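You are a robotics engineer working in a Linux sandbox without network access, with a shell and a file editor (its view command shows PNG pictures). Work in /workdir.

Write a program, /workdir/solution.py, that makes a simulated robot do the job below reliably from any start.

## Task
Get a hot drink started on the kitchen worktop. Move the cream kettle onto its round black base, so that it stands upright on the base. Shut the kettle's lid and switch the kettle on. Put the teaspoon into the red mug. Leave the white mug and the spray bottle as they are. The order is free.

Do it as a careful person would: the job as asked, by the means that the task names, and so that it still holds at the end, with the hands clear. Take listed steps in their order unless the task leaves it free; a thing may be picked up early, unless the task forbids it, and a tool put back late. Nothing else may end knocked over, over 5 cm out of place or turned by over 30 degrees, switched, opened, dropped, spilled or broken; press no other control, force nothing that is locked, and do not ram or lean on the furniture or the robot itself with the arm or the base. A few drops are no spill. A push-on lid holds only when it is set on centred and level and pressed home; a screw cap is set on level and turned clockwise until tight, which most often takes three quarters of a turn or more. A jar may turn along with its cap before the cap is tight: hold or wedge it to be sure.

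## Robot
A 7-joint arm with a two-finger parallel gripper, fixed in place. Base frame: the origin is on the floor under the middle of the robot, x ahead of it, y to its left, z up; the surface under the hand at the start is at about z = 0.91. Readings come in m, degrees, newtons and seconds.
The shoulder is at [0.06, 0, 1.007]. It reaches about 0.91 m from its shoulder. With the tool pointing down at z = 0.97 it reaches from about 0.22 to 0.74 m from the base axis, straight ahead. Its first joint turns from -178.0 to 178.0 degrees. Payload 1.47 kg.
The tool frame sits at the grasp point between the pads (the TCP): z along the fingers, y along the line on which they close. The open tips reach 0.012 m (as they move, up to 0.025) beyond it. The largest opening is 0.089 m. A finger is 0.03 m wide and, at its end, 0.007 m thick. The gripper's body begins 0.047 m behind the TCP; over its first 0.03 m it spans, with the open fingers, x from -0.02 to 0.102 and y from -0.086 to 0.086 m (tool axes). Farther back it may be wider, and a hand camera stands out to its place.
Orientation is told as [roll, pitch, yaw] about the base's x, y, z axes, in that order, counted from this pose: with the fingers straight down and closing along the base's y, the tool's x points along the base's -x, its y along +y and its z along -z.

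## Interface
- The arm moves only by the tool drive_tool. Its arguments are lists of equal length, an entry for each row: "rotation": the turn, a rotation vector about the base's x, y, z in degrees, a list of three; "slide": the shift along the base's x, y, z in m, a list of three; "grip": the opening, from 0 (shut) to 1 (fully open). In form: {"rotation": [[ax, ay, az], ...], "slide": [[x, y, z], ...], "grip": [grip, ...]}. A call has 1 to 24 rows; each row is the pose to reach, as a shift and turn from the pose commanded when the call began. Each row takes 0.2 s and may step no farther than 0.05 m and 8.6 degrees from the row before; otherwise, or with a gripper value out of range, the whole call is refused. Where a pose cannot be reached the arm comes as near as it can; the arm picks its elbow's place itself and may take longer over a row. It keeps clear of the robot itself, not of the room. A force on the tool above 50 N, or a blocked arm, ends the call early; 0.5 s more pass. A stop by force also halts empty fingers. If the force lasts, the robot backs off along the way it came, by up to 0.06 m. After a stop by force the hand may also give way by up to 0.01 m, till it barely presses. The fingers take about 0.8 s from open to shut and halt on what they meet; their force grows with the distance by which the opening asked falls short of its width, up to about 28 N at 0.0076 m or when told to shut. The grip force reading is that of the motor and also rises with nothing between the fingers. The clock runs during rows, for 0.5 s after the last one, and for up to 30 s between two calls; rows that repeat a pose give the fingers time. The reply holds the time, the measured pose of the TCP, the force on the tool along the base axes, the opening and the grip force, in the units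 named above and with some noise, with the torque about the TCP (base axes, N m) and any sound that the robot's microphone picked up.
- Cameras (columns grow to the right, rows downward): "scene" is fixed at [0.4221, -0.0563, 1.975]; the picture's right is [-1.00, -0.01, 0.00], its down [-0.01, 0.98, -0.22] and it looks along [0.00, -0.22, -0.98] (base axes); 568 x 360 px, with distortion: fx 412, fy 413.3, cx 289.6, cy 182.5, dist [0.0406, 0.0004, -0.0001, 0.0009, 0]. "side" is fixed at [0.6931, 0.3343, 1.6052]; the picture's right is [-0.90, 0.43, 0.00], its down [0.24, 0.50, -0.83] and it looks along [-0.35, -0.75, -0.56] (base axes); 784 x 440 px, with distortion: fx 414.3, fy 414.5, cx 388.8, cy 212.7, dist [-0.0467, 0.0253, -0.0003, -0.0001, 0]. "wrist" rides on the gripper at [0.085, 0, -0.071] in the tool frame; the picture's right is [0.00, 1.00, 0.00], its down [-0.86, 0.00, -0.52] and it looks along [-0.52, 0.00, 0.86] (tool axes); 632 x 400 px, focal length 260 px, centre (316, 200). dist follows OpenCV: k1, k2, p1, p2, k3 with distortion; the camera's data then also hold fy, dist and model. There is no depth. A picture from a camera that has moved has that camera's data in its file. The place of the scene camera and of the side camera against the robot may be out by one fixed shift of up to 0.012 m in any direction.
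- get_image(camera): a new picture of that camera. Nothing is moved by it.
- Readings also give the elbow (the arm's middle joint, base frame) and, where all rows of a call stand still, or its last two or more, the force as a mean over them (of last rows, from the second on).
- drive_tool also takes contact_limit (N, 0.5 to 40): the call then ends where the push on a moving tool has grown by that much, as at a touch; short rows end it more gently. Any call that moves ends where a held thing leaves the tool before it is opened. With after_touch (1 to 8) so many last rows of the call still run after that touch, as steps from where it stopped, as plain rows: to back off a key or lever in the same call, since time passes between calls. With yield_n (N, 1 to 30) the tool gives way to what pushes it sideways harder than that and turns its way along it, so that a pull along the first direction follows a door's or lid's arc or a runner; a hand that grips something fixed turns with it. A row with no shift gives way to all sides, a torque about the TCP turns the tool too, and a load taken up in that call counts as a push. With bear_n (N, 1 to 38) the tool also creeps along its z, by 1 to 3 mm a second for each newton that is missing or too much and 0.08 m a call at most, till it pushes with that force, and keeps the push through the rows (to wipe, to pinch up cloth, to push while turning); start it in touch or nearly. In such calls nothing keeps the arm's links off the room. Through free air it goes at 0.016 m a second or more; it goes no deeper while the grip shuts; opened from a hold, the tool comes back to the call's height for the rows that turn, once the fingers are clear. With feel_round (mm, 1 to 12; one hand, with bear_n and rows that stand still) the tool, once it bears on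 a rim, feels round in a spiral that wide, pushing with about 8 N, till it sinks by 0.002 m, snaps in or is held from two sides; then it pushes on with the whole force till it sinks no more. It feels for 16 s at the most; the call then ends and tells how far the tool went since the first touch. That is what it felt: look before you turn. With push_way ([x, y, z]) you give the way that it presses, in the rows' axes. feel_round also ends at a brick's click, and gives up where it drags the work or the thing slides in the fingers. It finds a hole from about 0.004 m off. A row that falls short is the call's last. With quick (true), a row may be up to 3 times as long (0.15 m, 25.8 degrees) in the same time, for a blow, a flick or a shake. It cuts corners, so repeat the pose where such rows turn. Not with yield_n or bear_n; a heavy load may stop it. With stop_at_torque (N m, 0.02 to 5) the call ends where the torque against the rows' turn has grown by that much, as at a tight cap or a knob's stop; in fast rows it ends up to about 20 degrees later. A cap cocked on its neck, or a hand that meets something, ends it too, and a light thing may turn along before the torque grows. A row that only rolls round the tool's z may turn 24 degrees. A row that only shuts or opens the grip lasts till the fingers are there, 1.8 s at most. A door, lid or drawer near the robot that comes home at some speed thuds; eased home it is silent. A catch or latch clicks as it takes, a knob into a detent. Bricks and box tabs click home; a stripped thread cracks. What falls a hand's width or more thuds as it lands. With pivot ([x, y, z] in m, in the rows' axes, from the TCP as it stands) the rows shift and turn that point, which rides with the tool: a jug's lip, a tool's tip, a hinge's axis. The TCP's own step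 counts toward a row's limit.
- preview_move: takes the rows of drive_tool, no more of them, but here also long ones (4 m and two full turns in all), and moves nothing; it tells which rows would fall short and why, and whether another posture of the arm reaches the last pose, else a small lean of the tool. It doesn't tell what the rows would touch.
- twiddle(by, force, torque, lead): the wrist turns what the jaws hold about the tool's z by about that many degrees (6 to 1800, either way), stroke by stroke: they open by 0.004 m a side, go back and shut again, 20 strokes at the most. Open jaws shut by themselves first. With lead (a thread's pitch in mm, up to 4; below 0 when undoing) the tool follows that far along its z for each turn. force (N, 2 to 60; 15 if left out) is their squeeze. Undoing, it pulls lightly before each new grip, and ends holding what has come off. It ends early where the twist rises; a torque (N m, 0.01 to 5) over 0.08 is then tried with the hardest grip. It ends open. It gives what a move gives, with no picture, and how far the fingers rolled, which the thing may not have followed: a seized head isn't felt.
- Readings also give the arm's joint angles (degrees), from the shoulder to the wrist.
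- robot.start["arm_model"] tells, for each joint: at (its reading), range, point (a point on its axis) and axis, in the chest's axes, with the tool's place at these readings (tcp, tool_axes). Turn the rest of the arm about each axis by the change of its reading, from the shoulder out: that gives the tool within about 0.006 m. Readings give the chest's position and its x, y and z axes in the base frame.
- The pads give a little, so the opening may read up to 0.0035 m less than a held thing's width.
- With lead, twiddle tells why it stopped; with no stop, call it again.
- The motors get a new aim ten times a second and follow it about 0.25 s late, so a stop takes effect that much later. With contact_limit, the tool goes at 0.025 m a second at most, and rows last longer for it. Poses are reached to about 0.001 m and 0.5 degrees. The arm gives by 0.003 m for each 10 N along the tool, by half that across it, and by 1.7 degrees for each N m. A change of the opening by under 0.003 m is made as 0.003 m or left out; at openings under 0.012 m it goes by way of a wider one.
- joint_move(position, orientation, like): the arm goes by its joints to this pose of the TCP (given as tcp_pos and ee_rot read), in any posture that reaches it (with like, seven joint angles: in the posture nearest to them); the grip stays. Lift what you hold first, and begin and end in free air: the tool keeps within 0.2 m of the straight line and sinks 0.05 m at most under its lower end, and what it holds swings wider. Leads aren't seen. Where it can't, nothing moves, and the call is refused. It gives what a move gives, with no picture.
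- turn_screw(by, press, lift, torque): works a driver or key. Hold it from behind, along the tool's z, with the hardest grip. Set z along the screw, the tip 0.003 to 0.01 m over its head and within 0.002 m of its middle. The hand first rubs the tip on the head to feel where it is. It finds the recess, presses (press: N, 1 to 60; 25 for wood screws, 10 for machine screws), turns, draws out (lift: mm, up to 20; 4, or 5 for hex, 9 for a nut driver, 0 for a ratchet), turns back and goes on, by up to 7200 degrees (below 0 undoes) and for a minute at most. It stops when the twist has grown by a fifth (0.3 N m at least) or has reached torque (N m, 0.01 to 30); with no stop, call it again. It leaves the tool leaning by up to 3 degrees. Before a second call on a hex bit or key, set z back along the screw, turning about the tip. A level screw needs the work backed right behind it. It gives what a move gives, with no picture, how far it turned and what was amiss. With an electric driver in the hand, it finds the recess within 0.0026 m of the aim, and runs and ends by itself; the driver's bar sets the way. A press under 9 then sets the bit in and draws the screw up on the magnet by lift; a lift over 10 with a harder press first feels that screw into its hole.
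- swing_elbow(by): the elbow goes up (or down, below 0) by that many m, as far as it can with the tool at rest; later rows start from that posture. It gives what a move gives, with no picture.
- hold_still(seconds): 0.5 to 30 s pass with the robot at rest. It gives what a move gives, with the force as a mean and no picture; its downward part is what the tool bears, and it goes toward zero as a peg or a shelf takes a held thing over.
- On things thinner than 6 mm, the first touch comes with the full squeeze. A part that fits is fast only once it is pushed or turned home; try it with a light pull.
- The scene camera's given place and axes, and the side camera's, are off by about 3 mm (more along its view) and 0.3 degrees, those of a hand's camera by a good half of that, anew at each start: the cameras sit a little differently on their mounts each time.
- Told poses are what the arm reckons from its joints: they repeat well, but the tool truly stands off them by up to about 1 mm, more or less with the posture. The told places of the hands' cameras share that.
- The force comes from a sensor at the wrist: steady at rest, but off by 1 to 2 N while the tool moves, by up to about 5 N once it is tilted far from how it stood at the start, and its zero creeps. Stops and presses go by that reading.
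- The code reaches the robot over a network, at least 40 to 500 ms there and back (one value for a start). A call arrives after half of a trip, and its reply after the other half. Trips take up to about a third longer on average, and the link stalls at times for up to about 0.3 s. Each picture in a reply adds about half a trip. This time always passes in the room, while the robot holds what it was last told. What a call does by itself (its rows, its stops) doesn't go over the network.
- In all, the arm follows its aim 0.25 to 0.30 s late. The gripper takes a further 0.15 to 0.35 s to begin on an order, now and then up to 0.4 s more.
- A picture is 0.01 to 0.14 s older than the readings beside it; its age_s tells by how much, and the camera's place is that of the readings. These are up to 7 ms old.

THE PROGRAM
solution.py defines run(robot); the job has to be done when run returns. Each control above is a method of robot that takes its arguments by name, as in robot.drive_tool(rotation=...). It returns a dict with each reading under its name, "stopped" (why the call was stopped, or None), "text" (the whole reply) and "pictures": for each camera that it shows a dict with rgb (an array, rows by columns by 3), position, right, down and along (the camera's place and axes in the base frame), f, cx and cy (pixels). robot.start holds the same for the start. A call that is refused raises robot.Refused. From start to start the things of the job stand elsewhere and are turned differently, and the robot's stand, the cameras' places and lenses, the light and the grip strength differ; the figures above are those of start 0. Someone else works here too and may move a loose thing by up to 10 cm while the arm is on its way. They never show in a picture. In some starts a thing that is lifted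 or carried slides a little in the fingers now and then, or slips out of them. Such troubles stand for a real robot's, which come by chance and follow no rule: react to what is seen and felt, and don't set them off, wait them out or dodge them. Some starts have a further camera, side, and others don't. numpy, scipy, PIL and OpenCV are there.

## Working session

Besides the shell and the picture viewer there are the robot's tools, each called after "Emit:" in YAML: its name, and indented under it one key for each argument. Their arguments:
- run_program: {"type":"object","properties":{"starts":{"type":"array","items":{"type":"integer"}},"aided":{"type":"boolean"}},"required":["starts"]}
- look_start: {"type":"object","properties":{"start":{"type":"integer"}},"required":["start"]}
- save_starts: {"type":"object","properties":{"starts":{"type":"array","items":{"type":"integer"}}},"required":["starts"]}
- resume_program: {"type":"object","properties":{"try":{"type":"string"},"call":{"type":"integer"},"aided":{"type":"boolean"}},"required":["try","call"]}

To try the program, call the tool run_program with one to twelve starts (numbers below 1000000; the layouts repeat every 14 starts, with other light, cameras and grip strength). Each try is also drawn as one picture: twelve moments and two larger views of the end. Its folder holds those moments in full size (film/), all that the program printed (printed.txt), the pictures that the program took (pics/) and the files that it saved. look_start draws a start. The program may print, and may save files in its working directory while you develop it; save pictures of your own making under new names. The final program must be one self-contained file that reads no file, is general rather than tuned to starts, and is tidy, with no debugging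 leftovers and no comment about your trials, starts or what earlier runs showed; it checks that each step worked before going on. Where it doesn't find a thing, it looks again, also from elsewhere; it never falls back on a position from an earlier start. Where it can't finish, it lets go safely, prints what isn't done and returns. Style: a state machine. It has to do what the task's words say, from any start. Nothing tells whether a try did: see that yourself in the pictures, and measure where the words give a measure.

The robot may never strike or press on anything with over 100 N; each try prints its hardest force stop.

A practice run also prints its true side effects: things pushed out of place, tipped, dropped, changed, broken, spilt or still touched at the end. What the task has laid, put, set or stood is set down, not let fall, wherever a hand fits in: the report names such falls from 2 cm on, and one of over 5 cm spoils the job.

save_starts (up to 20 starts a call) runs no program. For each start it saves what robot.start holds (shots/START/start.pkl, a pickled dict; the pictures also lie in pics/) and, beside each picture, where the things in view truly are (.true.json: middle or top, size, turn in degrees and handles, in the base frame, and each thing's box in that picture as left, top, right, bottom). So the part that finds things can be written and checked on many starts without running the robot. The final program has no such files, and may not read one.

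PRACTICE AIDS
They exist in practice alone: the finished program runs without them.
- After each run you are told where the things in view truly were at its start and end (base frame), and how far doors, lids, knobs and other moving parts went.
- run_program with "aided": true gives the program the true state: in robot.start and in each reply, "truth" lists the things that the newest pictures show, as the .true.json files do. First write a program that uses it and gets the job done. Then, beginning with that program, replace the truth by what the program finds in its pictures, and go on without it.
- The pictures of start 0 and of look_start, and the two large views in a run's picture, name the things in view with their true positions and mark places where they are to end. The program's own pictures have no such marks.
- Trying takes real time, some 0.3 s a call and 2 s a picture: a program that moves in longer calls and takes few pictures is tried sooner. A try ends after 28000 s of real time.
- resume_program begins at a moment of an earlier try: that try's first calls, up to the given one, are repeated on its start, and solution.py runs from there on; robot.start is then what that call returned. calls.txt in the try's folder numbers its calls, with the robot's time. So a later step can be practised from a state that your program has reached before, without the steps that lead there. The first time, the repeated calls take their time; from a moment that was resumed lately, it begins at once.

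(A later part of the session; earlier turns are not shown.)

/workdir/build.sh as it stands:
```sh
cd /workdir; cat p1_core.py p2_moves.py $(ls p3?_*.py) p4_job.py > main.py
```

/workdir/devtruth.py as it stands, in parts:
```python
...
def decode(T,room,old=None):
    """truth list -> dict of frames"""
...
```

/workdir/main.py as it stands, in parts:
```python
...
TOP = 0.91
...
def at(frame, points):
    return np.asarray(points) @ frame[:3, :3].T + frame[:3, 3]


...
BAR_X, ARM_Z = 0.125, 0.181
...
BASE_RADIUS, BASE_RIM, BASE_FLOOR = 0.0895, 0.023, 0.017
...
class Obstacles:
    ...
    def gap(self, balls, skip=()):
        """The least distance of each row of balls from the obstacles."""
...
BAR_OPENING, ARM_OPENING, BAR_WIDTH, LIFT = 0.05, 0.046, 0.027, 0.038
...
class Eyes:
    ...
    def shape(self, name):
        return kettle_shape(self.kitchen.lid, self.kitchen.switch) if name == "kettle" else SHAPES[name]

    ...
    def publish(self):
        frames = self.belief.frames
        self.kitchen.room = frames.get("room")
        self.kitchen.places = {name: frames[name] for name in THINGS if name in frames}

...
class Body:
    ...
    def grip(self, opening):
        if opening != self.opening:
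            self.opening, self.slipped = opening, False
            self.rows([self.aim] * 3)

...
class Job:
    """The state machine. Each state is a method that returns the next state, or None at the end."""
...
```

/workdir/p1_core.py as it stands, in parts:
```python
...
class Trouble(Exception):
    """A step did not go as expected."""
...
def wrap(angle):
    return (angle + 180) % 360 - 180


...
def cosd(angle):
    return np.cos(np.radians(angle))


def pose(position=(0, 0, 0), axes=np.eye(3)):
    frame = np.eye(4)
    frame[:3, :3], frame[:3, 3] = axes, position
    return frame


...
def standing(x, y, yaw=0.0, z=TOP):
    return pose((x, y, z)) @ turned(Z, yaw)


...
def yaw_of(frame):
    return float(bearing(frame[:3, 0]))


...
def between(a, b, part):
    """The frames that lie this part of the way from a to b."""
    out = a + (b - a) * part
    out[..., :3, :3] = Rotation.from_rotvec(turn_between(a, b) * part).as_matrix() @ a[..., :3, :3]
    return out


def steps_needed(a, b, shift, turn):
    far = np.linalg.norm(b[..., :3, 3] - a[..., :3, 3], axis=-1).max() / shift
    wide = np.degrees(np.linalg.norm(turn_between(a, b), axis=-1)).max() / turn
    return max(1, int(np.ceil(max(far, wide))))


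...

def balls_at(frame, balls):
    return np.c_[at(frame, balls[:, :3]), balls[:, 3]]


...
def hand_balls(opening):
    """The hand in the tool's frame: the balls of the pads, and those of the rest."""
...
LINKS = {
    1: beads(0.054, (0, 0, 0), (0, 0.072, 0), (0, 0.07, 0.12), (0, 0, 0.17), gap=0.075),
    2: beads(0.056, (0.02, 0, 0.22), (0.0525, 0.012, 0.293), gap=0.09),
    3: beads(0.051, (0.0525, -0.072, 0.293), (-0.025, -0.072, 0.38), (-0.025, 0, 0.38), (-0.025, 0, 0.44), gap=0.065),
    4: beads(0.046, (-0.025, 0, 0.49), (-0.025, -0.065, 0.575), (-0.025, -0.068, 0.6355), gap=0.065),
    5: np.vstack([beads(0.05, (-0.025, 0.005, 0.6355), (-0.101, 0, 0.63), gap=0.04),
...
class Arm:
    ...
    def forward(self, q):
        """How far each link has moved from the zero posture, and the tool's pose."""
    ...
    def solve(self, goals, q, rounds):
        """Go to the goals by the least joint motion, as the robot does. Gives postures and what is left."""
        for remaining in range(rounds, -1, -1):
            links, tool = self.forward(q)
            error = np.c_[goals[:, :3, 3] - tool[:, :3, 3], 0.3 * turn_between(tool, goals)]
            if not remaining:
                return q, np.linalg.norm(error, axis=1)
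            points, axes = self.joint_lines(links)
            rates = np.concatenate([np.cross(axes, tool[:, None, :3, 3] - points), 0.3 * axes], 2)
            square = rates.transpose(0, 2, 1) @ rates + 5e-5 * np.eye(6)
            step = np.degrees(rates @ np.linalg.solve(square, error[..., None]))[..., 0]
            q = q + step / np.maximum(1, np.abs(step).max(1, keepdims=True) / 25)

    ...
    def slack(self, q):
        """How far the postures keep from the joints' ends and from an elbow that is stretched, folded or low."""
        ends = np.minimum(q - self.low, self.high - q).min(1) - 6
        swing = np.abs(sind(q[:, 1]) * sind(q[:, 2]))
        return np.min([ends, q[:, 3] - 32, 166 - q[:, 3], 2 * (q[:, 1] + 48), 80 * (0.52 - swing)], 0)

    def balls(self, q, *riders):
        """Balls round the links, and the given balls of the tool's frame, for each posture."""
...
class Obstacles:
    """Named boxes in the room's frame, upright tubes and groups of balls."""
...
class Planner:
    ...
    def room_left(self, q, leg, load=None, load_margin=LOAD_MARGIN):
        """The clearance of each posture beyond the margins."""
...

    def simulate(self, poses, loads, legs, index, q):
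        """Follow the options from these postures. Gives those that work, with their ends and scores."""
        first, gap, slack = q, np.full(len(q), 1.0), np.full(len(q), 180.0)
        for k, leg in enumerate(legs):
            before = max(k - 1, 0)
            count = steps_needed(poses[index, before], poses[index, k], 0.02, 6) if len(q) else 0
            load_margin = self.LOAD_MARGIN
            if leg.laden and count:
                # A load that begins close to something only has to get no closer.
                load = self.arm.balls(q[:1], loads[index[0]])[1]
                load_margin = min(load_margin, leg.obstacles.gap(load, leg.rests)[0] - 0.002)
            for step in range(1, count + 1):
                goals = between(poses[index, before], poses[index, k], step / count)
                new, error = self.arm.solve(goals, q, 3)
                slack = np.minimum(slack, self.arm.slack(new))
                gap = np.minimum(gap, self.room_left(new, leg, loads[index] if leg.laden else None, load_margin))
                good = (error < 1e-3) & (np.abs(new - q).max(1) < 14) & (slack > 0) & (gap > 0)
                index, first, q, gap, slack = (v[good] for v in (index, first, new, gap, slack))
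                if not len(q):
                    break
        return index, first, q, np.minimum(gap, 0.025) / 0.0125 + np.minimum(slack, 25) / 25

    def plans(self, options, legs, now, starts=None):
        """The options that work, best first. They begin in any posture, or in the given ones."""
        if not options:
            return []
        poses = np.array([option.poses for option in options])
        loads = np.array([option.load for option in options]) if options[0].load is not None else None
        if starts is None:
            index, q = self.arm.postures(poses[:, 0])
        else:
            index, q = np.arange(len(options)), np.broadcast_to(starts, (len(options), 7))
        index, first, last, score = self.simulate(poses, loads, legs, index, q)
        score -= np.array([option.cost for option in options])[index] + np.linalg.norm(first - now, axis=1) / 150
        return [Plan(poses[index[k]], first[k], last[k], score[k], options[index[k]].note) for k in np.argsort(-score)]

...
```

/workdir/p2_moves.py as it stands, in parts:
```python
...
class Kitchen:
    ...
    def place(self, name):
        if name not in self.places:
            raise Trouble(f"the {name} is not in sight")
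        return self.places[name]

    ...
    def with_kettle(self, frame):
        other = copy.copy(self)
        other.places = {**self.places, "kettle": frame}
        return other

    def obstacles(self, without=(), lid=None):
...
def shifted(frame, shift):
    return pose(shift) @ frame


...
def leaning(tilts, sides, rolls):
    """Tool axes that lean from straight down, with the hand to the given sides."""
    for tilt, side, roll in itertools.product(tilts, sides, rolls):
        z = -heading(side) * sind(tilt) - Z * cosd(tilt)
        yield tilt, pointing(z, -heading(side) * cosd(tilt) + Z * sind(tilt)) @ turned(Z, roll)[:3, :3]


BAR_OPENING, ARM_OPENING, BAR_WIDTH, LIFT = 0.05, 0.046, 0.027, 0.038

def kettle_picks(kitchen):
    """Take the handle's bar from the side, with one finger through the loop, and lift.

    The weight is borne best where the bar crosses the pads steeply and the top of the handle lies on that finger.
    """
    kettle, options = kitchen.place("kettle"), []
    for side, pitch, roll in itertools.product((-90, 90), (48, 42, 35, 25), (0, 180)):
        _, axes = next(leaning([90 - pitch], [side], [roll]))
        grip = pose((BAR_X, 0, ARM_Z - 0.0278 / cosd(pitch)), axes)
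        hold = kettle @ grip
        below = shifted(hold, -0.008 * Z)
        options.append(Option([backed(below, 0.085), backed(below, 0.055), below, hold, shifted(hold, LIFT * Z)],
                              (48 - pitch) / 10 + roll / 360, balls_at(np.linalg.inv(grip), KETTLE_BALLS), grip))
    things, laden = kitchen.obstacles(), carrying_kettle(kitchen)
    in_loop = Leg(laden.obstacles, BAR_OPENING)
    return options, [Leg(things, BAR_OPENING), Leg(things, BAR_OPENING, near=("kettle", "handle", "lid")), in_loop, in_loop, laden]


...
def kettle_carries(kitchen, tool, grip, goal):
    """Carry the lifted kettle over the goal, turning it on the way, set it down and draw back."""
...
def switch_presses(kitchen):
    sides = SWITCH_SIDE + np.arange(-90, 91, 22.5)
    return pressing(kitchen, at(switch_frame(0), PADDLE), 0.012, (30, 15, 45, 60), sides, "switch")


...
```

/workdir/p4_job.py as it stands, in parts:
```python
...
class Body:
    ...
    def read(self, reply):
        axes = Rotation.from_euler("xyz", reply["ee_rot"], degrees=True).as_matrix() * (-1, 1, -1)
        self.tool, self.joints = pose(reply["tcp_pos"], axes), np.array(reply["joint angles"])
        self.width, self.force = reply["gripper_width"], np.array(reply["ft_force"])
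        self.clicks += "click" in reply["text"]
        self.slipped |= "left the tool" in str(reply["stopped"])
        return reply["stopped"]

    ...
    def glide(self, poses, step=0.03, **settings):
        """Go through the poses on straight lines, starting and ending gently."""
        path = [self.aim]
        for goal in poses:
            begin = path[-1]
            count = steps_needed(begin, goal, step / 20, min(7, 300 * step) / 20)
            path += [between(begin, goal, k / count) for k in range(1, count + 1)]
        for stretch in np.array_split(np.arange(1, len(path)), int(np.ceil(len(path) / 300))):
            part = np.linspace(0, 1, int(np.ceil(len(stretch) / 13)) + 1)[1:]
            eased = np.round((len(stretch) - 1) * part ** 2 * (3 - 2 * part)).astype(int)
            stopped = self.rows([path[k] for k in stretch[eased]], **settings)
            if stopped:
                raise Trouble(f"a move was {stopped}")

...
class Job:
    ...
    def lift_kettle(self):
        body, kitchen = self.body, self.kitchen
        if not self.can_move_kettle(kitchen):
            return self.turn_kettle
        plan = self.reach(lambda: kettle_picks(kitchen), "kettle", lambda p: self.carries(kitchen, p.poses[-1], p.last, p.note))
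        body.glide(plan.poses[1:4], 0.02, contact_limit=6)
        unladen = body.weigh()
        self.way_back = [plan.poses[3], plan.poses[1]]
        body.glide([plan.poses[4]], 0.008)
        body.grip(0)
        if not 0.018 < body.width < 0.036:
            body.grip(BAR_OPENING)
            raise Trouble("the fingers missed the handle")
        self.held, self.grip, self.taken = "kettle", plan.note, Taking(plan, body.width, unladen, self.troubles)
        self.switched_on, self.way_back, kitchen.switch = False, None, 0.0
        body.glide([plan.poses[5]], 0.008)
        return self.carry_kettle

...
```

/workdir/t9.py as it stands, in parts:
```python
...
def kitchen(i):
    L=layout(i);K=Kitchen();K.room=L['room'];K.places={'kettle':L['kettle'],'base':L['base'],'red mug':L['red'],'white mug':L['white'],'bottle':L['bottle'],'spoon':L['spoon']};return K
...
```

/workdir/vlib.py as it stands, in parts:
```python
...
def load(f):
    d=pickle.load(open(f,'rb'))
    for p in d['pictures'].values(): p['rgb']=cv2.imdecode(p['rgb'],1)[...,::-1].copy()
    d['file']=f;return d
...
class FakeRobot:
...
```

```bash
cd /workdir && sed -n '1,200p' runs/025_start15/log.txt | cut -c1-170 | awk '/lift kettle/{f=1} f' | head -90
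```

```text
#39 lift kettle
   #40 drive3 t76 p[0.617, -0.447, 1.199] F[1, 2, 0] w0.0497   K[0.65, -0.49]/0.91/0 l-0 s0
   LOOK06  ba:3/ re:1/0 ke:0/0 bo:3/-7 wh:1/-2 sp:2/-0 lid+1 room 1
   #50 drive7 t94 p[0.571, -0.59, 1.042] F[-1, 2, 1] w0.0500   K[0.65, -0.49]/0.91/0 l-0 s0
   #51 hold_ t95 p[0.571, -0.59, 1.042] F[-2, 0, 1] w0.0497  
   #52 drive2 t96 p[0.573, -0.589, 1.05] F[-1, 2, -1] w0.0497   K[0.651, -0.49]/0.91/0 l-0 s0
   #53 drive3 t99 p[0.573, -0.589, 1.048] F[0, 0, -3] w0.0234   K[0.65, -0.491]/0.91/0 l-0 s0
   #54 drive8 t102 p[0.573, -0.589, 1.087] F[0, 1, -14] w0.0241   K[0.651, -0.491]/0.948/2 l-0 s0
#54 carry kettle
   #55 hold_ t103 p[0.573, -0.589, 1.087] F[0, 2, -14] w0.0241  
   LOOK07  ba:3/ re:1/0 ke:2/-1~ bo:3/-7 wh:1/-2 sp:2/-0 lid+1 room 0
#57   trouble: no way to carry the kettle to its base
#57 recover
#57 carry kettle
   #58 hold_ t105 p[0.573, -0.589, 1.087] F[0, 2, -14] w0.0241  
   LOOK08  ba:3/ re:1/0 ke:3/-1~ bo:3/-7 wh:1/-2 sp:2/-0 lid+1 room 0
#60   trouble: no way to carry the kettle to its base
#60 recover
#60 carry kettle
   #61 hold_ t107 p[0.573, -0.589, 1.087] F[0, 2, -14] w0.0241  
   LOOK09  ba:3/ re:1/0 ke:3/-1~ bo:3/-7 wh:1/-2 sp:2/-0 lid+1 room 0
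#63   trouble: no way to carry the kettle to its base
#63 recover
#63 put back
   #64 drive1 t109 p[0.573, -0.589, 1.087] F[0, 2, -14] w0.0241   K[0.651, -0.491]/0.948/2 l-0 s0
#64 let go
   #65 drive24 t114 p[0.573, -0.59, 1.046] F[0, 0, -8] w0.0234   K[0.65, -0.491]/0.907/3 l-0 s0
   #66 drive24 t116 p[0.572, -0.589, 1.046] F[0, 0, -8] w0.0234 stopped in row 7: the force on the tool changed by as much as was asked; the commanded pose now lies on th
   #67 drive3 t120 p[0.571, -0.59, 1.043] F[-2, 1, 2] w0.0500   K[0.651, -0.491]/0.91/0 l-0 s0
   #68 drive7 t122 p[0.533, -0.558, 1.09] F[1, 2, 0] w0.0500   K[0.652, -0.49]/0.91/0 l-0 s0
#68 recover
#68 survey
   #69 drive3 t124 p[0.534, -0.558, 1.09] F[0, 2, -1] w0.0889   K[0.652, -0.49]/0.91/0 l-0 s0
   LOOK10  ba:2/ re:1/0 ke:2/-0 bo:? wh:? sp:2/-0 lid+1 room 1
   LOOK11  ba:2/ re:1/0 ke:1/0 bo:? wh:? sp:3/-0 lid+1 room 1
#80 decide
#80 take spoon
   #81 drive3 t141 p[0.348, -0.216, 1.385] F[0, 2, 0] w0.0297   K[0.652, -0.49]/0.91/0 l-0 s0
   LOOK12  ba:2/ re:0/0 ke:1/0 bo:3/-6 wh:1/-1~ sp:3/-1 lid+1 room 1
   #87 drive5 t151 p[0.552, 0.012, 0.956] F[0, 0, 0] w0.0297   K[0.652, -0.49]/0.91/0 l-0 s0
   #88 drive5 t152 p[0.553, 0.012, 0.943] F[0, 0, 0] w0.0297   K[0.652, -0.49]/0.91/0 l-0 s0
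   #89 drive15 t155 p[0.553, 0.012, 0.939] F[0, 0, 1] w0.0297 stopped in row 11: the force on the tool changed by as much as was asked; the commanded pose now lies on the
   #90 drive3 t157 p[0.553, 0.011, 0.939] F[0, 0, 1] w0.0157   K[0.652, -0.49]/0.91/0 l-0 s0
   #91 drive3 t159 p[0.553, 0.012, 0.939] F[0, 0, 0] w0.0077   K[0.652, -0.49]/0.91/0 l-0 s0 S[0.909, 0.925]/3
   #92 drive8 t161 p[0.552, 0.012, 0.988] F[0, 0, 0] w0.0077   K[0.652, -0.49]/0.91/0 l-0 s0 S[0.958, 0.974]/3
#92 put spoon
   LOOK13  ba:2/ re:0/-0~ ke:1/0 bo:3/-6 wh:1/-1~ sp:-- lid+1 room 1
   #101 drive18 t176 p[0.686, -0.22, 1.017] F[1, 1, -1] w0.0077   K[0.652, -0.49]/0.91/0 l-0 s0 S[0.922, 1.062]/78
   LOOK14  ba:2/ re:1/-0 ke:1/0 bo:3/-6 wh:1/-1~ sp:-- lid+1 room 1
   #104 drive3 t179 p[0.686, -0.22, 1.017] F[1, 1, 0] w0.0161   K[0.652, -0.49]/0.91/0 l-0 s0 S[0.913, 1.049]/68
   #105 drive4 t181 p[0.686, -0.175, 1.039] F[0, 1, -1] w0.0161   K[0.652, -0.49]/0.91/0 l-0 s0 S[0.913, 1.049]/68
#105 inspect mug
   #106 drive3 t183 p[0.686, -0.175, 1.039] F[1, 1, -1] w0.0889   K[0.652, -0.49]/0.91/0 l-0 s0 S[0.913, 1.049]/68
   LOOK15  ba:3/ re:1/0 ke:1/0 bo:3/-6 wh:1/-1 sp:-- lid+1 room 1
#112 decide
#112 lift kettle
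   #113 drive3 t194 p[0.635, -0.207, 1.121] F[0, 1, 0] w0.0500   K[0.652, -0.49]/0.91/0 l-0 s0 S[0.913, 1.049]/68
   LOOK16  ba:2/ re:1/0 ke:0/-0 bo:3/-6 wh:1/-1 sp:-- lid+1 room 1
   #120 drive7 t207 p[0.574, -0.589, 1.043] F[0, 2, 0] w0.0500 stopped in row 7: the force on the tool changed by as much as was asked; the commanded pose now lies on the
#120   trouble: a move was stopped in row 7: the force on the tool changed by as much as was asked; the commanded pose now lies on the row's line, as far along as the too
#120 recover
   #121 drive7 t210 p[0.533, -0.554, 1.105] F[1, 1, 0] w0.0500   K[0.653, -0.49]/0.91/0 l-0 s0 S[0.913, 1.049]/68
#121 survey
   #122 drive3 t213 p[0.533, -0.554, 1.105] F[1, 2, 0] w0.0889   K[0.653, -0.49]/0.91/0 l-0 s0 S[0.913, 1.049]/68
   LOOK17  ba:2/ re:0/0 ke:1/0 bo:? wh:? sp:-- lid+1 room 1
   LOOK18  ba:2/ re:0/-0 ke:0/0 bo:? wh:? sp:-- lid+1 room 1
#133 decide
#133 lift kettle
   #134 drive3 t230 p[0.349, -0.245, 1.378] F[0, 2, 0] w0.0500   K[0.653, -0.49]/0.91/0 l-0 s0 S[0.913, 1.049]/68
   #136 joint t234 p[0.337, -0.46, 1.089] F[0, 0, -1] w0.0500   dq10.3
   LOOK19  ba:2/ re:0/-0 ke:1/0 bo:3/-6 wh:1/-1 sp:-- lid+1 room 1
   #141 drive7 t244 p[0.576, -0.591, 1.042] F[0, 1, 2] w0.0500   K[0.654, -0.491]/0.91/0 l-0 s0 S[0.913, 1.049]/68
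   #142 hold_ t245 p[0.576, -0.591, 1.042] F[-2, 1, 1] w0.0497  
   #143 drive2 t246 p[0.577, -0.591, 1.049] F[0, 1, 0] w0.0497   K[0.654, -0.491]/0.91/0 l-0 s0 S[0.913, 1.049]/68
   #144 drive3 t247 p[0.576, -0.592, 1.048] F[0, 0, 0] w0.0241   K[0.652, -0.493]/0.909/1 l-0 s0 S[0.913, 1.049]/68
   #145 drive8 t251 p[0.578, -0.59, 1.086] F[1, 1, -14] w0.0245   K[0.655, -0.492]/0.946/2 l-0 s0 S[0.913, 1.049]/68
#145 carry kettle
   #146 hold_ t252 p[0.578, -0.59, 1.086] F[0, 1, -14] w0.0245  
   LOOK20  ba:2/ re:0/-0 ke:3/-1~ bo:3/-6 wh:0/-1 sp:-- lid+1 room 2
#148   trouble: no way to carry the kettle to its base
#148 recover
#148 carry kettle
   #149 hold_ t254 p[0.578, -0.59, 1.086] F[0, 1, -14] w0.0245  
   LOOK21  ba:2/ re:0/-0 ke:2/-1~ bo:3/-6 wh:0/-1 sp:-- lid+1 room 2
#151   trouble: no way to carry the kettle to its base
#151 recover
#151 carry kettle
   #152 hold_ t256 p[0.578, -0.59, 1.086] F[0, 1, -14] w0.0245  
   LOOK22  ba:2/ re:0/-0 ke:3/-1~ bo:3/-6 wh:0/-1 sp:-- lid+1 room 2
#154   trouble: no way to carry the kettle to its base
```

```bash
cd /workdir && export OMP_NUM_THREADS=1 && cat why.py | head -40; cat >> vlib.py <<'E'

def restore(run,n):
    """Job with the belief of a saved look (dev_run)"""
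    d=load(glob.glob('/workdir/runs/%s*/look%02d.pkl'%(run,n))[0]);x=d['extra'];rb=FakeRobot(d);job=Job(rb);b=job.body
    b.joints,b.width,b.tool=d['joints'],d['width'],d['tool'];b.aim=b.tool;e=job.eyes
    e.belief.frames,e.belief.doubt=dict(x['belief'][0]),x['belief'][1];e.tints={c:list(t) for c,t in x['tints'].items()};job.kitchen.lid=x['lid'];e.publish()
    return job,d,devtruth.decode(d['truth'],x['room'],job.kitchen.places)
E
cat > s22.py <<'E'
from vlib import *
things=Obstacles(standing(5,5));things.boxes=[];
for pitch in (48,42,35,25):
  for roll in (0,180):
    _,axes=next(leaning([90-pitch],[90],[roll]));grip=pose((BAR_X,0,ARM_Z-0.0278/cosd(pitch)-.008),axes)
    o=''
    for op in (.05,.042,.023):
        B=balls_at(grip,np.vstack(hand_balls(op)));L=np.vstack(hand_balls(op))
        zz=np.linspace(.015,.196,200);rr=np.interp(zz,[.015,.03,.11,.193],[.078,.078,.0693,.06])
        g=np.hypot(np.hypot(B[:,0],B[:,1])[:,None]-rr,B[:,2:3]-zz).min(1)-B[:,3];k=g.argmin();o+=' | %.1f %s'%(g[k]*1000,np.round(L[k],3))
    print(pitch,roll,o)
E
python3 s22.py
```

```text
from t9 import *
def names(O): return sorted({n for n,_ in O.boxes+O.tubes+O.groups})
def worst(O,balls,skip=()):
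    N=names(O);g={n:O.gap(balls[None],[m for m in N if m!=n])[0] for n in N if n not in skip};n=min(g,key=g.get);return '%s %.0f'%(n,g[n]*1000)
def why(P,ol,which=None):
    opts,legs=ol
    for j,o in enumerate(opts):
        if which and j not in which: continue
        print('option',j,gd(o.note) if o.note is not None else '')
        for p,l in zip(o.poses,legs):
            pads,rest=(balls_at(p,b) for b in hand_balls(l.opening));i,q=P.arm.postures(p[None])
            print('    n',len(q),'| pads',worst(l.obstacles,pads,l.touch),'| rest',worst(l.obstacles,rest),'| load',worst(l.obstacles,balls_at(p,o.load),l.rests) if l.laden else '','| links',[worst(l.obstacles,b) for b in P.arm.balls(q)[0][:3]] if len(q) else '')
if __name__=='__main__':
    s=start(2);P=Planner(Arm(s));K=kitchen(2);K.lid=0;why(P,kettle_turns(K,60,0),[8,10,11])
    s=start(6);P=Planner(Arm(s));K=kitchen(6);K.lid=0;why(P,spoon_picks(K),[0,2,12,16,18])
48 0  | -0.7 [ 0.     0.065 -0.053  0.008] | 0.9 [ 0.     0.062 -0.051  0.008] | 6.6 [ 0.     0.054 -0.048  0.008]
48 180  | -0.7 [ 0.    -0.065 -0.053  0.008] | 0.9 [ 0.    -0.062 -0.051  0.008] | 6.6 [ 0.    -0.054 -0.048  0.008]
42 0  | 1.4 [ 0.     0.065 -0.053  0.008] | 2.8 [ 0.     0.062 -0.051  0.008] | 8.2 [ 0.     0.054 -0.048  0.008]
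42 180  | 1.4 [ 0.    -0.065 -0.053  0.008] | 2.8 [ 0.    -0.062 -0.051  0.008] | 8.2 [ 0.    -0.054 -0.048  0.008]
35 0  | 3.5 [ 0.     0.065 -0.053  0.008] | 4.7 [ 0.     0.062 -0.051  0.008] | 9.7 [ 0.     0.054 -0.048  0.008]
35 180  | 3.5 [ 0.    -0.065 -0.053  0.008] | 4.7 [ 0.    -0.062 -0.051  0.008] | 9.7 [ 0.    -0.054 -0.048  0.008]
25 0  | 5.7 [ 0.     0.065 -0.053  0.008] | 6.7 [ 0.     0.062 -0.051  0.008] | 11.4 [ 0.     0.054 -0.048  0.008]
25 180  | 5.7 [ 0.    -0.065 -0.053  0.008] | 6.7 [ 0.    -0.062 -0.051  0.008] | 11.4 [ 0.    -0.054 -0.048  0.008]
```

```bash
cd /workdir && export OMP_NUM_THREADS=1 && cat > s23.py <<'E'
from vlib import *
import sys
def names(O): return sorted({n for n,_ in O.boxes+O.tubes+O.groups})
def worst(O,balls,skip=()):
    N=names(O);g={n:O.gap(balls[None],[m for m in N if m!=n])[0] for n in N if n not in skip};n=min(g,key=g.get);return '%s %.0f'%(n,g[n]*1000)
def trace(P,o,legs,q):
    q=q[None];out=[]
    for k,leg in enumerate(legs):
        a,b=o.poses[max(k-1,0)],o.poses[k];n=steps_needed(a,b,.02,6)
        for s in range(1,n+1):
            new,err=P.arm.solve(between(a,b,s/n)[None],q,3);sl=P.arm.slack(new)[0];g=P.room_left(new,leg,o.load[None] if leg.laden else None)[0]
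            if err[0]>1e-3 or sl<=0 or g<=0 or np.abs(new-q).max()>=14:
                L,pd,rs,ld=P.arm.balls(new,*hand_balls(leg.opening),o.load if o.load is not None else np.zeros((1,4)))
                return 'leg%d %d/%d err%.4f slack%.0f gap%.0f dq%.0f q%s | %s | %s | %s'%(k,s,n,err[0],sl,g*1000,np.abs(new-q).max(),new[0].round().astype(int),worst(leg.obstacles,L[0]),worst(leg.obstacles,rs[0]),worst(leg.obstacles,ld[0],leg.rests))
            q=new
    return 'ok'
if __name__=='__main__':
    job,d,T=restore(sys.argv[1],int(sys.argv[2]));b,k,P=job.body,job.kitchen,job.planner
    K=k.places['kettle'];grip=np.linalg.inv(standing(*at(K,.07*Z)[:2],yaw_of(K),TOP+LIFT))@b.tool;print(b.joints,grip.round(3))
    opts,legs=kettle_carries(k,b.tool,grip,shifted(k.place('base'),BASE_FLOOR*Z))
    pl=P.plans(opts,legs,b.joints,b.joints);print(len(pl),[(round(yaw_of(p.note)),len(P.plans(*switch_presses(k.with_kettle(p.note)),p.last))) for p in pl])
    for j,o in enumerate(opts):
        if j%3==0 and abs(wrap(yaw_of(o.note)-yaw_of(K)))<80: print(round(wrap(yaw_of(o.note)-yaw_of(K))),trace(P,o,legs,b.joints))
E
python3 s23.py 025_start15 7
```

```text
[-49.9  35.2  -1.1  66.   14.5  38.8 -20.9] [[-0.015  1.    -0.012  0.126]
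 [ 0.749  0.019  0.663 -0.   ]
 [ 0.663  0.001 -0.749  0.139]
 [ 0.     0.     0.     1.   ]]
38 [(-129, 318), (-144, 367), (-114, 261), (-159, 421), (-99, 154), (-129, 318), (-114, 261), (-144, 367), (-99, 154), (-159, 421), (-129, 318), (156, 469), (-144, 367), (-114, 261), (141, 449), (-159, 421), (-99, 154), (126, 426), (156, 469), (-174, 468), (111, 361), (141, 449), (-84, 67), (96, 278), (126, 426), (171, 490), (111, 361), (-84, 67), (96, 278), (156, 469), (81, 191), (-84, 67), (111, 361), (141, 449), (126, 426), (81, 191), (96, 278), (81, 191)]
-75 leg0 1/1 err0.0000 slack34 gap-9 dq0 q[-50  35  -1  66  15  39 -21] | cupboards 119 | wall 28 | wall -5
-60 leg0 1/1 err0.0000 slack34 gap-9 dq0 q[-50  35  -1  66  15  39 -21] | cupboards 119 | wall 28 | wall -5
-45 leg0 1/1 err0.0000 slack34 gap-9 dq0 q[-50  35  -1  66  15  39 -21] | cupboards 119 | wall 28 | wall -5
-30 leg0 1/1 err0.0000 slack34 gap-9 dq0 q[-50  35  -1  66  15  39 -21] | cupboards 119 | wall 28 | wall -5
-15 leg0 1/1 err0.0000 slack34 gap-9 dq0 q[-50  35  -1  66  15  39 -21] | cupboards 119 | wall 28 | wall -5
0 leg0 1/1 err0.0000 slack34 gap-9 dq0 q[-50  35  -1  66  15  39 -21] | cupboards 119 | wall 28 | wall -5
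15 leg0 1/1 err0.0000 slack34 gap-9 dq0 q[-50  35  -1  66  15  39 -21] | cupboards 119 | wall 28 | wall -5
30 leg0 1/1 err0.0000 slack34 gap-9 dq0 q[-50  35  -1  66  15  39 -21] | cupboards 119 | wall 28 | wall -5
45 leg0 1/1 err0.0000 slack34 gap-9 dq0 q[-50  35  -1  66  15  39 -21] | cupboards 119 | wall 28 | wall -5
60 leg0 1/1 err0.0000 slack34 gap-9 dq0 q[-50  35  -1  66  15  39 -21] | cupboards 119 | wall 28 | wall -5
75 leg0 1/1 err0.0000 slack34 gap-9 dq0 q[-50  35  -1  66  15  39 -21] | cupboards 119 | wall 28 | wall -5
```

```bash
cd /workdir && cat > ed.py <<'E'
def edit(f,*pairs):
    s=open(f).read()
    for a,b in pairs:
        assert s.count(a)==1,(f,a,s.count(a))
        s=s.replace(a,b)
    open(f,'w').write(s)
E
python3 - <<'E'
from ed import edit
edit('p1_core.py',
('''def balls_at(frame, balls):
    return np.c_[at(frame, balls[:, :3]), balls[:, 3]]
''','''def balls_at(frames, balls):
    """The balls as they ride on one frame, or on each of many."""
    balls = np.broadcast_to(balls, frames.shape[:-2] + balls.shape[-2:])
    centres = balls[..., :3] @ np.swapaxes(frames[..., :3, :3], -1, -2) + frames[..., None, :3, 3]
    return np.concatenate([centres, balls[..., 3:]], -1)
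'''),
('''        links, tool = self.forward(q)

        def carried(frames, balls):
            balls = np.broadcast_to(balls, (len(q),) + balls.shape[-2:])
            centres = balls[..., :3] @ frames[:, :3, :3].transpose(0, 2, 1) + frames[:, None, :3, 3]
            return np.concatenate([centres, balls[..., 3:]], -1)
        own = [carried(links[:, link], balls + np.r_[self.shoulder, 0]) for link, balls in LINKS.items()]
        return [np.concatenate(own, 1)] + [carried(tool, balls) for balls in riders]
''','''        links, tool = self.forward(q)
        own = [balls_at(links[:, link], balls + np.r_[self.shoulder, 0]) for link, balls in LINKS.items()]
        return [np.concatenate(own, 1)] + [balls_at(tool, balls) for balls in riders]
'''),
('''    def simulate(self, poses, loads, legs, index, q):''','''    def simulate(self, poses, loads, legs, index, q, load_margins):'''),
('''            load_margin = self.LOAD_MARGIN
            if leg.laden and count:
                # A load that begins close to something only has to get no closer.
                load = self.arm.balls(q[:1], loads[index[0]])[1]
                load_margin = min(load_margin, leg.obstacles.gap(load, leg.rests)[0] - 0.002)
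''','''            if leg.laden:
                # A load that begins close to something only has to get no closer.
                begin = leg.obstacles.gap(balls_at(poses[:, before], loads), leg.rests)
                load_margins = np.clip(begin - 0.002, load_margins, self.LOAD_MARGIN)
'''),
('loads[index] if leg.laden else None, load_margin))','loads[index] if leg.laden else None, load_margins[index]))'),
('''        index, first, last, score = self.simulate(poses, loads, legs, index, q)
''','''        load_margins = np.full(len(options), self.LOAD_MARGIN if starts is None and legs[0].laden else -1.0)
        index, first, last, score = self.simulate(poses, loads, legs, index, q, load_margins)
'''))
edit('p2_moves.py',
('BAR_OPENING, ARM_OPENING, BAR_WIDTH, LIFT = 0.05, 0.046, 0.027, 0.038','BAR_OPENING, BAR_NARROW, BAR_WIDTH, LIFT = 0.045, 0.034, 0.027, 0.038'),
('below = shifted(hold, -0.008 * Z)\n        options','below = kettle @ shifted(grip, (0.004, 0, -0.008))\n        options'))
s=open('p2_moves.py').read().replace('ARM_OPENING','BAR_OPENING');open('p2_moves.py','w').write(s)
s=open('p4_job.py').read().replace('ARM_OPENING','BAR_OPENING');open('p4_job.py','w').write(s)
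edit('p4_job.py',('''        body.glide([plan.poses[4]], 0.008)
        body.grip(0)
''','''        body.grip(BAR_NARROW)
        body.glide([plan.poses[4]], 0.008)
        body.grip(0)
'''),
('''            raise Trouble(f"a move was {stopped}")''','''            raise Trouble(f"a move was {stopped.split(';')[0]}")'''))
E
sh build.sh; export OMP_NUM_THREADS=1; python3 s23.py 025_start15 7 | sed -n 5p | cut -c1-100
cat > lk.py <<'E'
import sys,glob
# compact view of a run's log: lk.py RUN [pattern]
for f in sorted(glob.glob('runs/%s*/log.txt'%sys.argv[1])):
    print(f.split('/')[1]);st=''
    for l in open(f):
        if l.startswith('#') and '  ' not in l: st=l.split(' ',1)[1].strip()
        if 'LOOK' in l and any(st.startswith(p) for p in (sys.argv[2:] or [''])): print('%-15s'%st,l.strip())
E
python3 lk.py 025_start25
```

```text
38 [(-129, 318), (-144, 367), (-114, 261), (-159, 421), (-99, 154), (-129, 318), (-114, 261), (-144,
025_start25
find room       LOOK00  ba:2/ re:3/1 ke:3/1 bo:? wh:? sp:2/0 lid+0 room 9
survey          LOOK01  ba:2/ re:3/0 ke:2/1 bo:? wh:? sp:1/-0 lid+0 room 6
survey          LOOK02  ba:2/ re:4/1 ke:1/1 bo:? wh:? sp:1/-0 lid+0 room 5
tip lid         LOOK03  ba:2/ re:4/1 ke:1/1 bo:? wh:? sp:1/-0 lid+0 room 5
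tip lid         LOOK04  ba:2/ re:4/0 ke:1/1 bo:1/-1 wh:? sp:1/-0 lid-1 room 4
press lid       LOOK05  ba:2/ re:4/0 ke:1/1 bo:1/-1 wh:3/-0 sp:2/-0 lid-1 room 4
lift kettle     LOOK06  ba:2/ re:3/0 ke:2/1 bo:1/-1 wh:? sp:2/-0 lid+1 room 4
carry kettle    LOOK07  ba:3/ re:4/0 ke:8/-3~ bo:1/-1 wh:? sp:2/-0 lid+1 room 4
carry kettle    LOOK08  ba:2/ re:3/0 ke:9/-3~ bo:? wh:? sp:1/-0 lid+1 room 3
carry kettle    LOOK09  ba:2/ re:3/0 ke:8/-4~ bo:? wh:? sp:2/-0 lid+1 room 3
set kettle down LOOK10  ba:1/ re:3/0 ke:9/-5~ bo:? wh:? sp:2/-0 lid+1 room 2
inspect kettle  LOOK11  ba:1/ re:4/0 ke:3/0 bo:? wh:? sp:1/-0 lid+1 room 2
take spoon      LOOK12  ba:1/~ re:4/0 ke:3/0 bo:2/-1 wh:2/-1~ sp:1/0 lid+1 room 2
put spoon       LOOK13  ba:1/~ re:4/0 ke:3/0 bo:3/-1 wh:2/-1 sp:-- lid+1 room 2
put spoon       LOOK14  ba:1/ re:4/0 ke:3/0 bo:3/-1 wh:2/-1~ sp:-- lid+1 room 2
inspect mug     LOOK15  ba:1/~ re:4/1 ke:3/0~ bo:3/-1 wh:2/-1 sp:-- lid+1 room 2
press switch    LOOK16  ba:2/ re:4/0 ke:2/-0 bo:? wh:2/-1 sp:-- lid+1 room 2
inspect switch  LOOK17  ba:2/ re:3/0 ke:1/-0 bo:? wh:2/-1 sp:-- lid+1 room 2
```

Emit:
run_program:
  starts: [16,17,18,19,20,21]
  aided: true

```text
start 16: the program ran to its end; ended at 216 s after 132 calls; force stops 0; side effects: none; picture: runs/026_start16/film.png
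truly, at the start (base frame, m): kettle middle [0.598, -0.056, 1.008], turned 5.0 degrees; kettle base top [0.643, -0.263, 0.927], turned -169.0 degrees; kettle lid middle [0.62, -0.054, 1.166], turned to 81.9 degrees (shut 0.0, open 82.0); kettle switch middle [0.631, -0.15, 0.932], turned to -0.0 degrees (shut 0.0, open 14.0); teaspoon middle [0.41, 0.289, 0.917], turned 179.0 degrees; mug middle [0.657, 0.275, 0.957], turned -110.0 degrees
truly, at the end (base frame, m): kettle middle [0.637, -0.234, 1.024], turned 106.0 degrees; kettle base top [0.643, -0.263, 0.927], turned -169.0 degrees; kettle lid middle [0.644, -0.261, 1.125], turned to -0.0 degrees (shut 0.0, open 82.0); kettle switch middle [0.723, -0.185, 0.939], turned to 14.0 degrees (shut 0.0, open 14.0); teaspoon middle [0.679, 0.307, 0.981], turned -135.0 degrees; mug middle [0.657, 0.275, 0.957], turned -110.0 degrees; second socket switch middle [0.879, -0.015, 1.167], turned to 7.0 degrees (shut -7.0, open 7.0); socket switch middle [0.879, 0.015, 1.167], turned to -7.0 degrees (shut -7.0, open 7.0); kettle base middle [0.643, -0.263, 0.921], turned -169.0 degrees; mug middle [0.48, 0.17, 0.957], turned -50.0 degrees; spray bottle middle [0.76, 0.25, 1.045], turned -90.0 degrees; spray bottle trigger middle [0.76, 0.287, 1.135], turned to -0.0 degrees (shut 0.0, open 20.0); tea bag middle [0.371, 0.08, 0.915]
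truly, parts that move: kettle lid turns from 0 (shut) to 82 (open) degrees: 81.9 at the start, -0 to 81.9 on the way, -0 at the end; kettle switch turns from 0 (shut) to 14 (open) degrees: -0 at the start, -0 to 14 on the way, 14 at the end; spray bottle trigger turns from 0 (shut) to 20 (open) degrees: -0 at the start, -0 to -0 on the way, -0 at the end; socket switch turns from -7 (shut) to 7 (open) degrees: -7 at the start, -7 to -7 on the way, -7 at the end; second socket switch turns from -7 (shut) to 7 (open) degrees: 7 at the start, 7 to 7 on the way, 7 at the end; top drawer slides from 0 (shut) to 475 (open) mm: 0 at the start, 0 to 0 on the way, 0 at the end; second drawer slides from 0 (shut) to 475 (open) mm: 0 at the start, 0 to 0 on the way, 0 at the end; microwave door turns from 0 (shut) to 100 (open) degrees: 0 at the start, 0 to 0 on the way, 0 at the end
layout 2 cams 2
end t215 calls 132 troubles 0 seat 2.4

start 17: the program ran to its end; ended at 209 s after 123 calls; force stops 0; side effects: none; picture: runs/026_start17/film.png
truly, at the start (base frame, m): kettle middle [0.566, -0.491, 1.008], turned -141.0 degrees; kettle base top [0.208, -0.574, 0.927], turned -15.0 degrees; kettle lid middle [0.549, -0.505, 1.166], turned to 81.9 degrees (shut 0.0, open 82.0); kettle switch middle [0.487, -0.431, 0.932], turned to -0.0 degrees (shut 0.0, open 14.0); teaspoon middle [0.598, -0.143, 0.917], turned -5.0 degrees; mug middle [0.531, 0.024, 0.957], turned 138.0 degrees
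truly, at the end (base frame, m): kettle middle [0.175, -0.577, 1.024], turned -177.0 degrees; kettle base top [0.208, -0.574, 0.927], turned -15.0 degrees; kettle lid middle [0.203, -0.576, 1.125], turned to -0.0 degrees (shut 0.0, open 82.0); kettle switch middle [0.146, -0.483, 0.939], turned to 14.0 degrees (shut 0.0, open 14.0); teaspoon middle [0.548, -0.009, 0.981], turned 106.0 degrees; mug middle [0.531, 0.024, 0.957], turned 138.0 degrees; kettle base middle [0.208, -0.574, 0.921], turned -15.0 degrees; tea bag middle [0.319, -0.205, 0.915]; top drawer middle [0.352, -0.392, 0.787], slid to 0.0 (shut 0.0, open 0.475); mug middle [0.46, -0.219, 0.957], turned -95.0 degrees
truly, parts that move: kettle lid turns from 0 (shut) to 82 (open) degrees: 81.9 at the start, -0 to 81.9 on the way, -0 at the end; kettle switch turns from 0 (shut) to 14 (open) degrees: -0 at the start, -0 to 14 on the way, 14 at the end; spray bottle trigger turns from 0 (shut) to 20 (open) degrees: -0 at the start, -0 to -0 on the way, -0 at the end; socket switch turns from -7 (shut) to 7 (open) degrees: -7 at the start, -7 to -7 on the way, -7 at the end; second socket switch turns from -7 (shut) to 7 (open) degrees: 7 at the start, 7 to 7 on the way, 7 at the end; top drawer slides from 0 (shut) to 475 (open) mm: 0 at the start, 0 to 0 on the way, 0 at the end; microwave door turns from 0 (shut) to 100 (open) degrees: 0 at the start, 0 to 0 on the way, 0 at the end; second drawer slides from 0 (shut) to 475 (open) mm: 0 at the start, 0 to 0 on the way, 0 at the end
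layout 3 cams 2
end t208 calls 123 troubles 0 seat 2.2

start 18: the program ran to its end; ended at 203 s after 121 calls; force stops 0; side effects: none; picture: runs/026_start18/film.png
truly, at the start (base frame, m): kettle middle [0.647, -0.044, 1.008], turned 101.0 degrees; kettle base top [0.391, -0.188, 0.927], turned 123.0 degrees; kettle lid middle [0.643, -0.023, 1.166], turned to 81.9 degrees (shut 0.0, open 82.0); kettle switch middle [0.738, -0.003, 0.932], turned to -0.0 degrees (shut 0.0, open 14.0); teaspoon middle [0.311, 0.226, 0.917], turned 87.0 degrees; mug middle [0.402, 0.368, 0.957], turned -3.0 degrees; tea bag middle [0.371, 0.08, 0.915]; kettle base middle [0.391, -0.188, 0.921], turned 123.0 degrees; mug middle [0.48, 0.17, 0.957], turned -50.0 degrees
truly, at the end (base frame, m): kettle middle [0.419, -0.173, 1.024], turned 31.0 degrees; kettle base top [0.391, -0.188, 0.927], turned 123.0 degrees; kettle lid middle [0.394, -0.187, 1.125], turned to -0.0 degrees (shut 0.0, open 82.0); kettle switch middle [0.488, -0.243, 0.939], turned to 14.0 degrees (shut 0.0, open 14.0); teaspoon middle [0.405, 0.369, 0.98], turned 178.0 degrees; mug middle [0.402, 0.368, 0.957], turned -3.0 degrees; kettle base middle [0.391, -0.188, 0.921], turned 123.0 degrees; tea bag middle [0.371, 0.08, 0.915]; second socket switch middle [0.879, -0.015, 1.167], turned to 7.0 degrees (shut -7.0, open 7.0); mug middle [0.48, 0.17, 0.957], turned -50.0 degrees; socket switch middle [0.879, 0.015, 1.167], turned to -7.0 degrees (shut -7.0, open 7.0)
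truly, parts that move: kettle lid turns from 0 (shut) to 82 (open) degrees: 81.9 at the start, -0 to 81.9 on the way, -0 at the end; kettle switch turns from 0 (shut) to 14 (open) degrees: -0 at the start, -0 to 14 on the way, 14 at the end; spray bottle trigger turns from 0 (shut) to 20 (open) degrees: -0 at the start, -0 to -0 on the way, -0 at the end; socket switch turns from -7 (shut) to 7 (open) degrees: -7 at the start, -7 to -7 on the way, -7 at the end; second socket switch turns from -7 (shut) to 7 (open) degrees: 7 at the start, 7 to 7 on the way, 7 at the end; top drawer slides from 0 (shut) to 475 (open) mm: 0 at the start, 0 to 0 on the way, 0 at the end; second drawer slides from 0 (shut) to 475 (open) mm: 0 at the start, 0 to 0 on the way, 0 at the end; microwave door turns from 0 (shut) to 100 (open) degrees: 0 at the start, 0 to 0 on the way, 0 at the end
layout 4 cams 2
end t203 calls 121 troubles 0 seat 0.8

start 19: the program ran to its end; ended at 217 s after 135 calls; force stops 0; side effects: none; picture: runs/026_start19/film.png
truly, at the start (base frame, m): kettle middle [0.508, -0.482, 1.008], turned -135.0 degrees; kettle base top [0.334, -0.665, 0.927], turned -5.0 degrees; kettle lid middle [0.493, -0.498, 1.166], turned to 81.9 degrees (shut 0.0, open 82.0); kettle switch middle [0.423, -0.431, 0.932], turned to -0.0 degrees (shut 0.0, open 14.0); teaspoon middle [0.489, -0.061, 0.917], turned -92.0 degrees; mug middle [0.383, -0.177, 0.957], turned 46.0 degrees; tea bag middle [0.319, -0.276, 0.915]; mug middle [0.46, -0.29, 0.957], turned -95.0 degrees
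truly, at the end (base frame, m): kettle middle [0.313, -0.689, 1.024], turned -136.0 degrees; kettle lid middle [0.333, -0.67, 1.125], turned to -0.0 degrees (shut 0.0, open 82.0); kettle switch middle [0.229, -0.637, 0.939], turned to 14.0 degrees (shut 0.0, open 14.0); teaspoon middle [0.385, -0.174, 0.98], turned -134.0 degrees; mug middle [0.383, -0.177, 0.957], turned 46.0 degrees; kettle base middle [0.334, -0.665, 0.921], turned -5.0 degrees; tea bag middle [0.319, -0.276, 0.915]; top drawer middle [0.352, -0.463, 0.787], slid to 0.0 (shut 0.0, open 0.475); microwave door middle [-0.117, -0.836, 0.993], turned to 0.0 degrees (shut 0.0, open 100.0); mug middle [0.46, -0.29, 0.957], turned -95.0 degrees
truly, parts that move: kettle lid turns from 0 (shut) to 82 (open) degrees: 81.9 at the start, -0 to 81.9 on the way, -0 at the end; kettle switch turns from 0 (shut) to 14 (open) degrees: -0 at the start, -0 to 14 on the way, 14 at the end; spray bottle trigger turns from 0 (shut) to 20 (open) degrees: -0 at the start, -0 to -0 on the way, -0 at the end; socket switch turns from -7 (shut) to 7 (open) degrees: -7 at the start, -7 to -7 on the way, -7 at the end; second socket switch turns from -7 (shut) to 7 (open) degrees: 7 at the start, 7 to 7 on the way, 7 at the end; top drawer slides from 0 (shut) to 475 (open) mm: 0 at the start, 0 to 0 on the way, 0 at the end; second drawer slides from 0 (shut) to 475 (open) mm: 0 at the start, 0 to 0 on the way, 0 at the end; microwave door turns from 0 (shut) to 100 (open) degrees: 0 at the start, 0 to 0 on the way, 0 at the end
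layout 5 cams 3
end t216 calls 135 troubles 0 seat 2.8

start 20: the program ran to its end; ended at 280 s after 157 calls; force stops 0; side effects: none; picture: runs/026_start20/film.png
truly, at the start (base frame, m): kettle middle [0.707, -0.037, 1.008], turned 177.0 degrees; kettle base top [0.383, -0.115, 0.927], turned 156.0 degrees; kettle lid middle [0.685, -0.037, 1.166], turned to 81.9 degrees (shut 0.0, open 82.0); kettle switch middle [0.688, 0.061, 0.932], turned to -0.0 degrees (shut 0.0, open 14.0); teaspoon middle [0.373, 0.146, 0.917], turned 100.0 degrees; mug middle [0.517, 0.274, 0.957], turned 120.0 degrees; mug middle [0.48, 0.12, 0.957], turned -50.0 degrees; tea bag middle [0.371, 0.03, 0.915]
truly, at the end (base frame, m): kettle middle [0.353, -0.115, 1.024], turned 177.0 degrees; kettle base top [0.383, -0.115, 0.927], turned 156.0 degrees; kettle lid middle [0.381, -0.117, 1.125], turned to -0.0 degrees (shut 0.0, open 82.0); kettle switch middle [0.334, -0.019, 0.939], turned to 14.0 degrees (shut 0.0, open 14.0); teaspoon middle [0.545, 0.25, 0.981], turned 148.0 degrees; mug middle [0.517, 0.274, 0.957], turned 120.0 degrees; tea bag middle [0.371, 0.03, 0.915]; mug middle [0.48, 0.12, 0.957], turned -50.0 degrees; kettle base middle [0.383, -0.115, 0.921], turned 156.0 degrees; top drawer middle [0.527, -0.079, 0.787], slid to 0.0 (shut 0.0, open 0.475)
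truly, parts that move: kettle lid turns from 0 (shut) to 82 (open) degrees: 81.9 at the start, -0 to 81.9 on the way, -0 at the end; kettle switch turns from 0 (shut) to 14 (open) degrees: -0 at the start, -0 to 14 on the way, 14 at the end; socket switch turns from -7 (shut) to 7 (open) degrees: -7 at the start, -7 to -7 on the way, -7 at the end; spray bottle trigger turns from 0 (shut) to 20 (open) degrees: -0 at the start, -0 to -0 on the way, -0 at the end; second socket switch turns from -7 (shut) to 7 (open) degrees: 7 at the start, 7 to 7 on the way, 7 at the end; top drawer slides from 0 (shut) to 475 (open) mm: 0 at the start, 0 to 0 on the way, 0 at the end; second drawer slides from 0 (shut) to 475 (open) mm: 0 at the start, 0 to 0 on the way, 0 at the end; tap spout turns from 0 (shut) to 60 (open) degrees: 0 at the start, 0 to 0 on the way, 0 at the end
layout 6 cams 2
#84 take spoon:   trouble: the fingers missed the spoon
end t280 calls 157 troubles 1 seat 2.1

start 21: the program ran to its end; ended at 351 s after 196 calls; force stops 0; side effects: none; picture: runs/026_start21/film.png
truly, at the start (base frame, m): kettle middle [0.508, -0.411, 1.008], turned -135.0 degrees; kettle base top [0.205, -0.519, 0.927], turned -110.0 degrees; kettle lid middle [0.493, -0.427, 1.166], turned to 81.9 degrees (shut 0.0, open 82.0); kettle switch middle [0.423, -0.36, 0.932], turned to -0.0 degrees (shut 0.0, open 14.0); teaspoon middle [0.368, -0.117, 0.917], turned -165.0 degrees; mug middle [0.635, -0.252, 0.957], turned -146.0 degrees; tea bag middle [0.319, -0.205, 0.915]; mug middle [0.46, -0.219, 0.957], turned -95.0 degrees
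truly, at the end (base frame, m): kettle middle [0.508, -0.411, 1.008], turned -135.0 degrees; kettle base top [0.205, -0.519, 0.927], turned -110.0 degrees; kettle lid middle [0.528, -0.392, 1.109], turned to -0.0 degrees (shut 0.0, open 82.0); kettle switch middle [0.423, -0.36, 0.932], turned to 0.0 degrees (shut 0.0, open 14.0); teaspoon middle [0.66, -0.262, 0.981], turned 113.0 degrees; mug middle [0.635, -0.252, 0.957], turned -146.0 degrees
truly, parts that move: kettle lid turns from 0 (shut) to 82 (open) degrees: 81.9 at the start, -0 to 81.9 on the way, -0 at the end; kettle switch turns from 0 (shut) to 14 (open) degrees: -0 at the start, -0 to -0 on the way, 0 at the end; spray bottle trigger turns from 0 (shut) to 20 (open) degrees: -0 at the start, -0 to -0 on the way, -0 at the end; second socket switch turns from -7 (shut) to 7 (open) degrees: 7 at the start, 7 to 7 on the way, 7 at the end; socket switch turns from -7 (shut) to 7 (open) degrees: -7 at the start, -7 to -7 on the way, -7 at the end; top drawer slides from 0 (shut) to 475 (open) mm: 0 at the start, 0 to 0 on the way, 0 at the end; second drawer slides from 0 (shut) to 475 (open) mm: 0 at the start, 0 to 0 on the way, 0 at the end; tap spout turns from 0 (shut) to 60 (open) degrees: 0 at the start, 0 to 0 on the way, 0 at the end
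layout 7 cams 2
#38 turn kettle:   trouble: the kettle's handle is out of reach
#65 put spoon:   trouble: a move was stopped: the held thing left the tool; the commanded pose is now the measured one
#65 recover:   the spoon slipped out
#77 turn kettle:   trouble: the kettle's handle is out of reach
#104 take spoon:   trouble: the fingers missed the spoon
#115 turn kettle:   trouble: the kettle's handle is out of reach
#168 turn kettle:   trouble: the kettle's handle is out of reach
#178 turn kettle:   trouble: the kettle's handle is out of reach
#187 turn kettle:   trouble: the kettle's handle is out of reach
#196 finish: not done: stand the kettle on its base
#196 finish: not done: switch the kettle on
end t350 calls 196 troubles 8 seat 349.5
```

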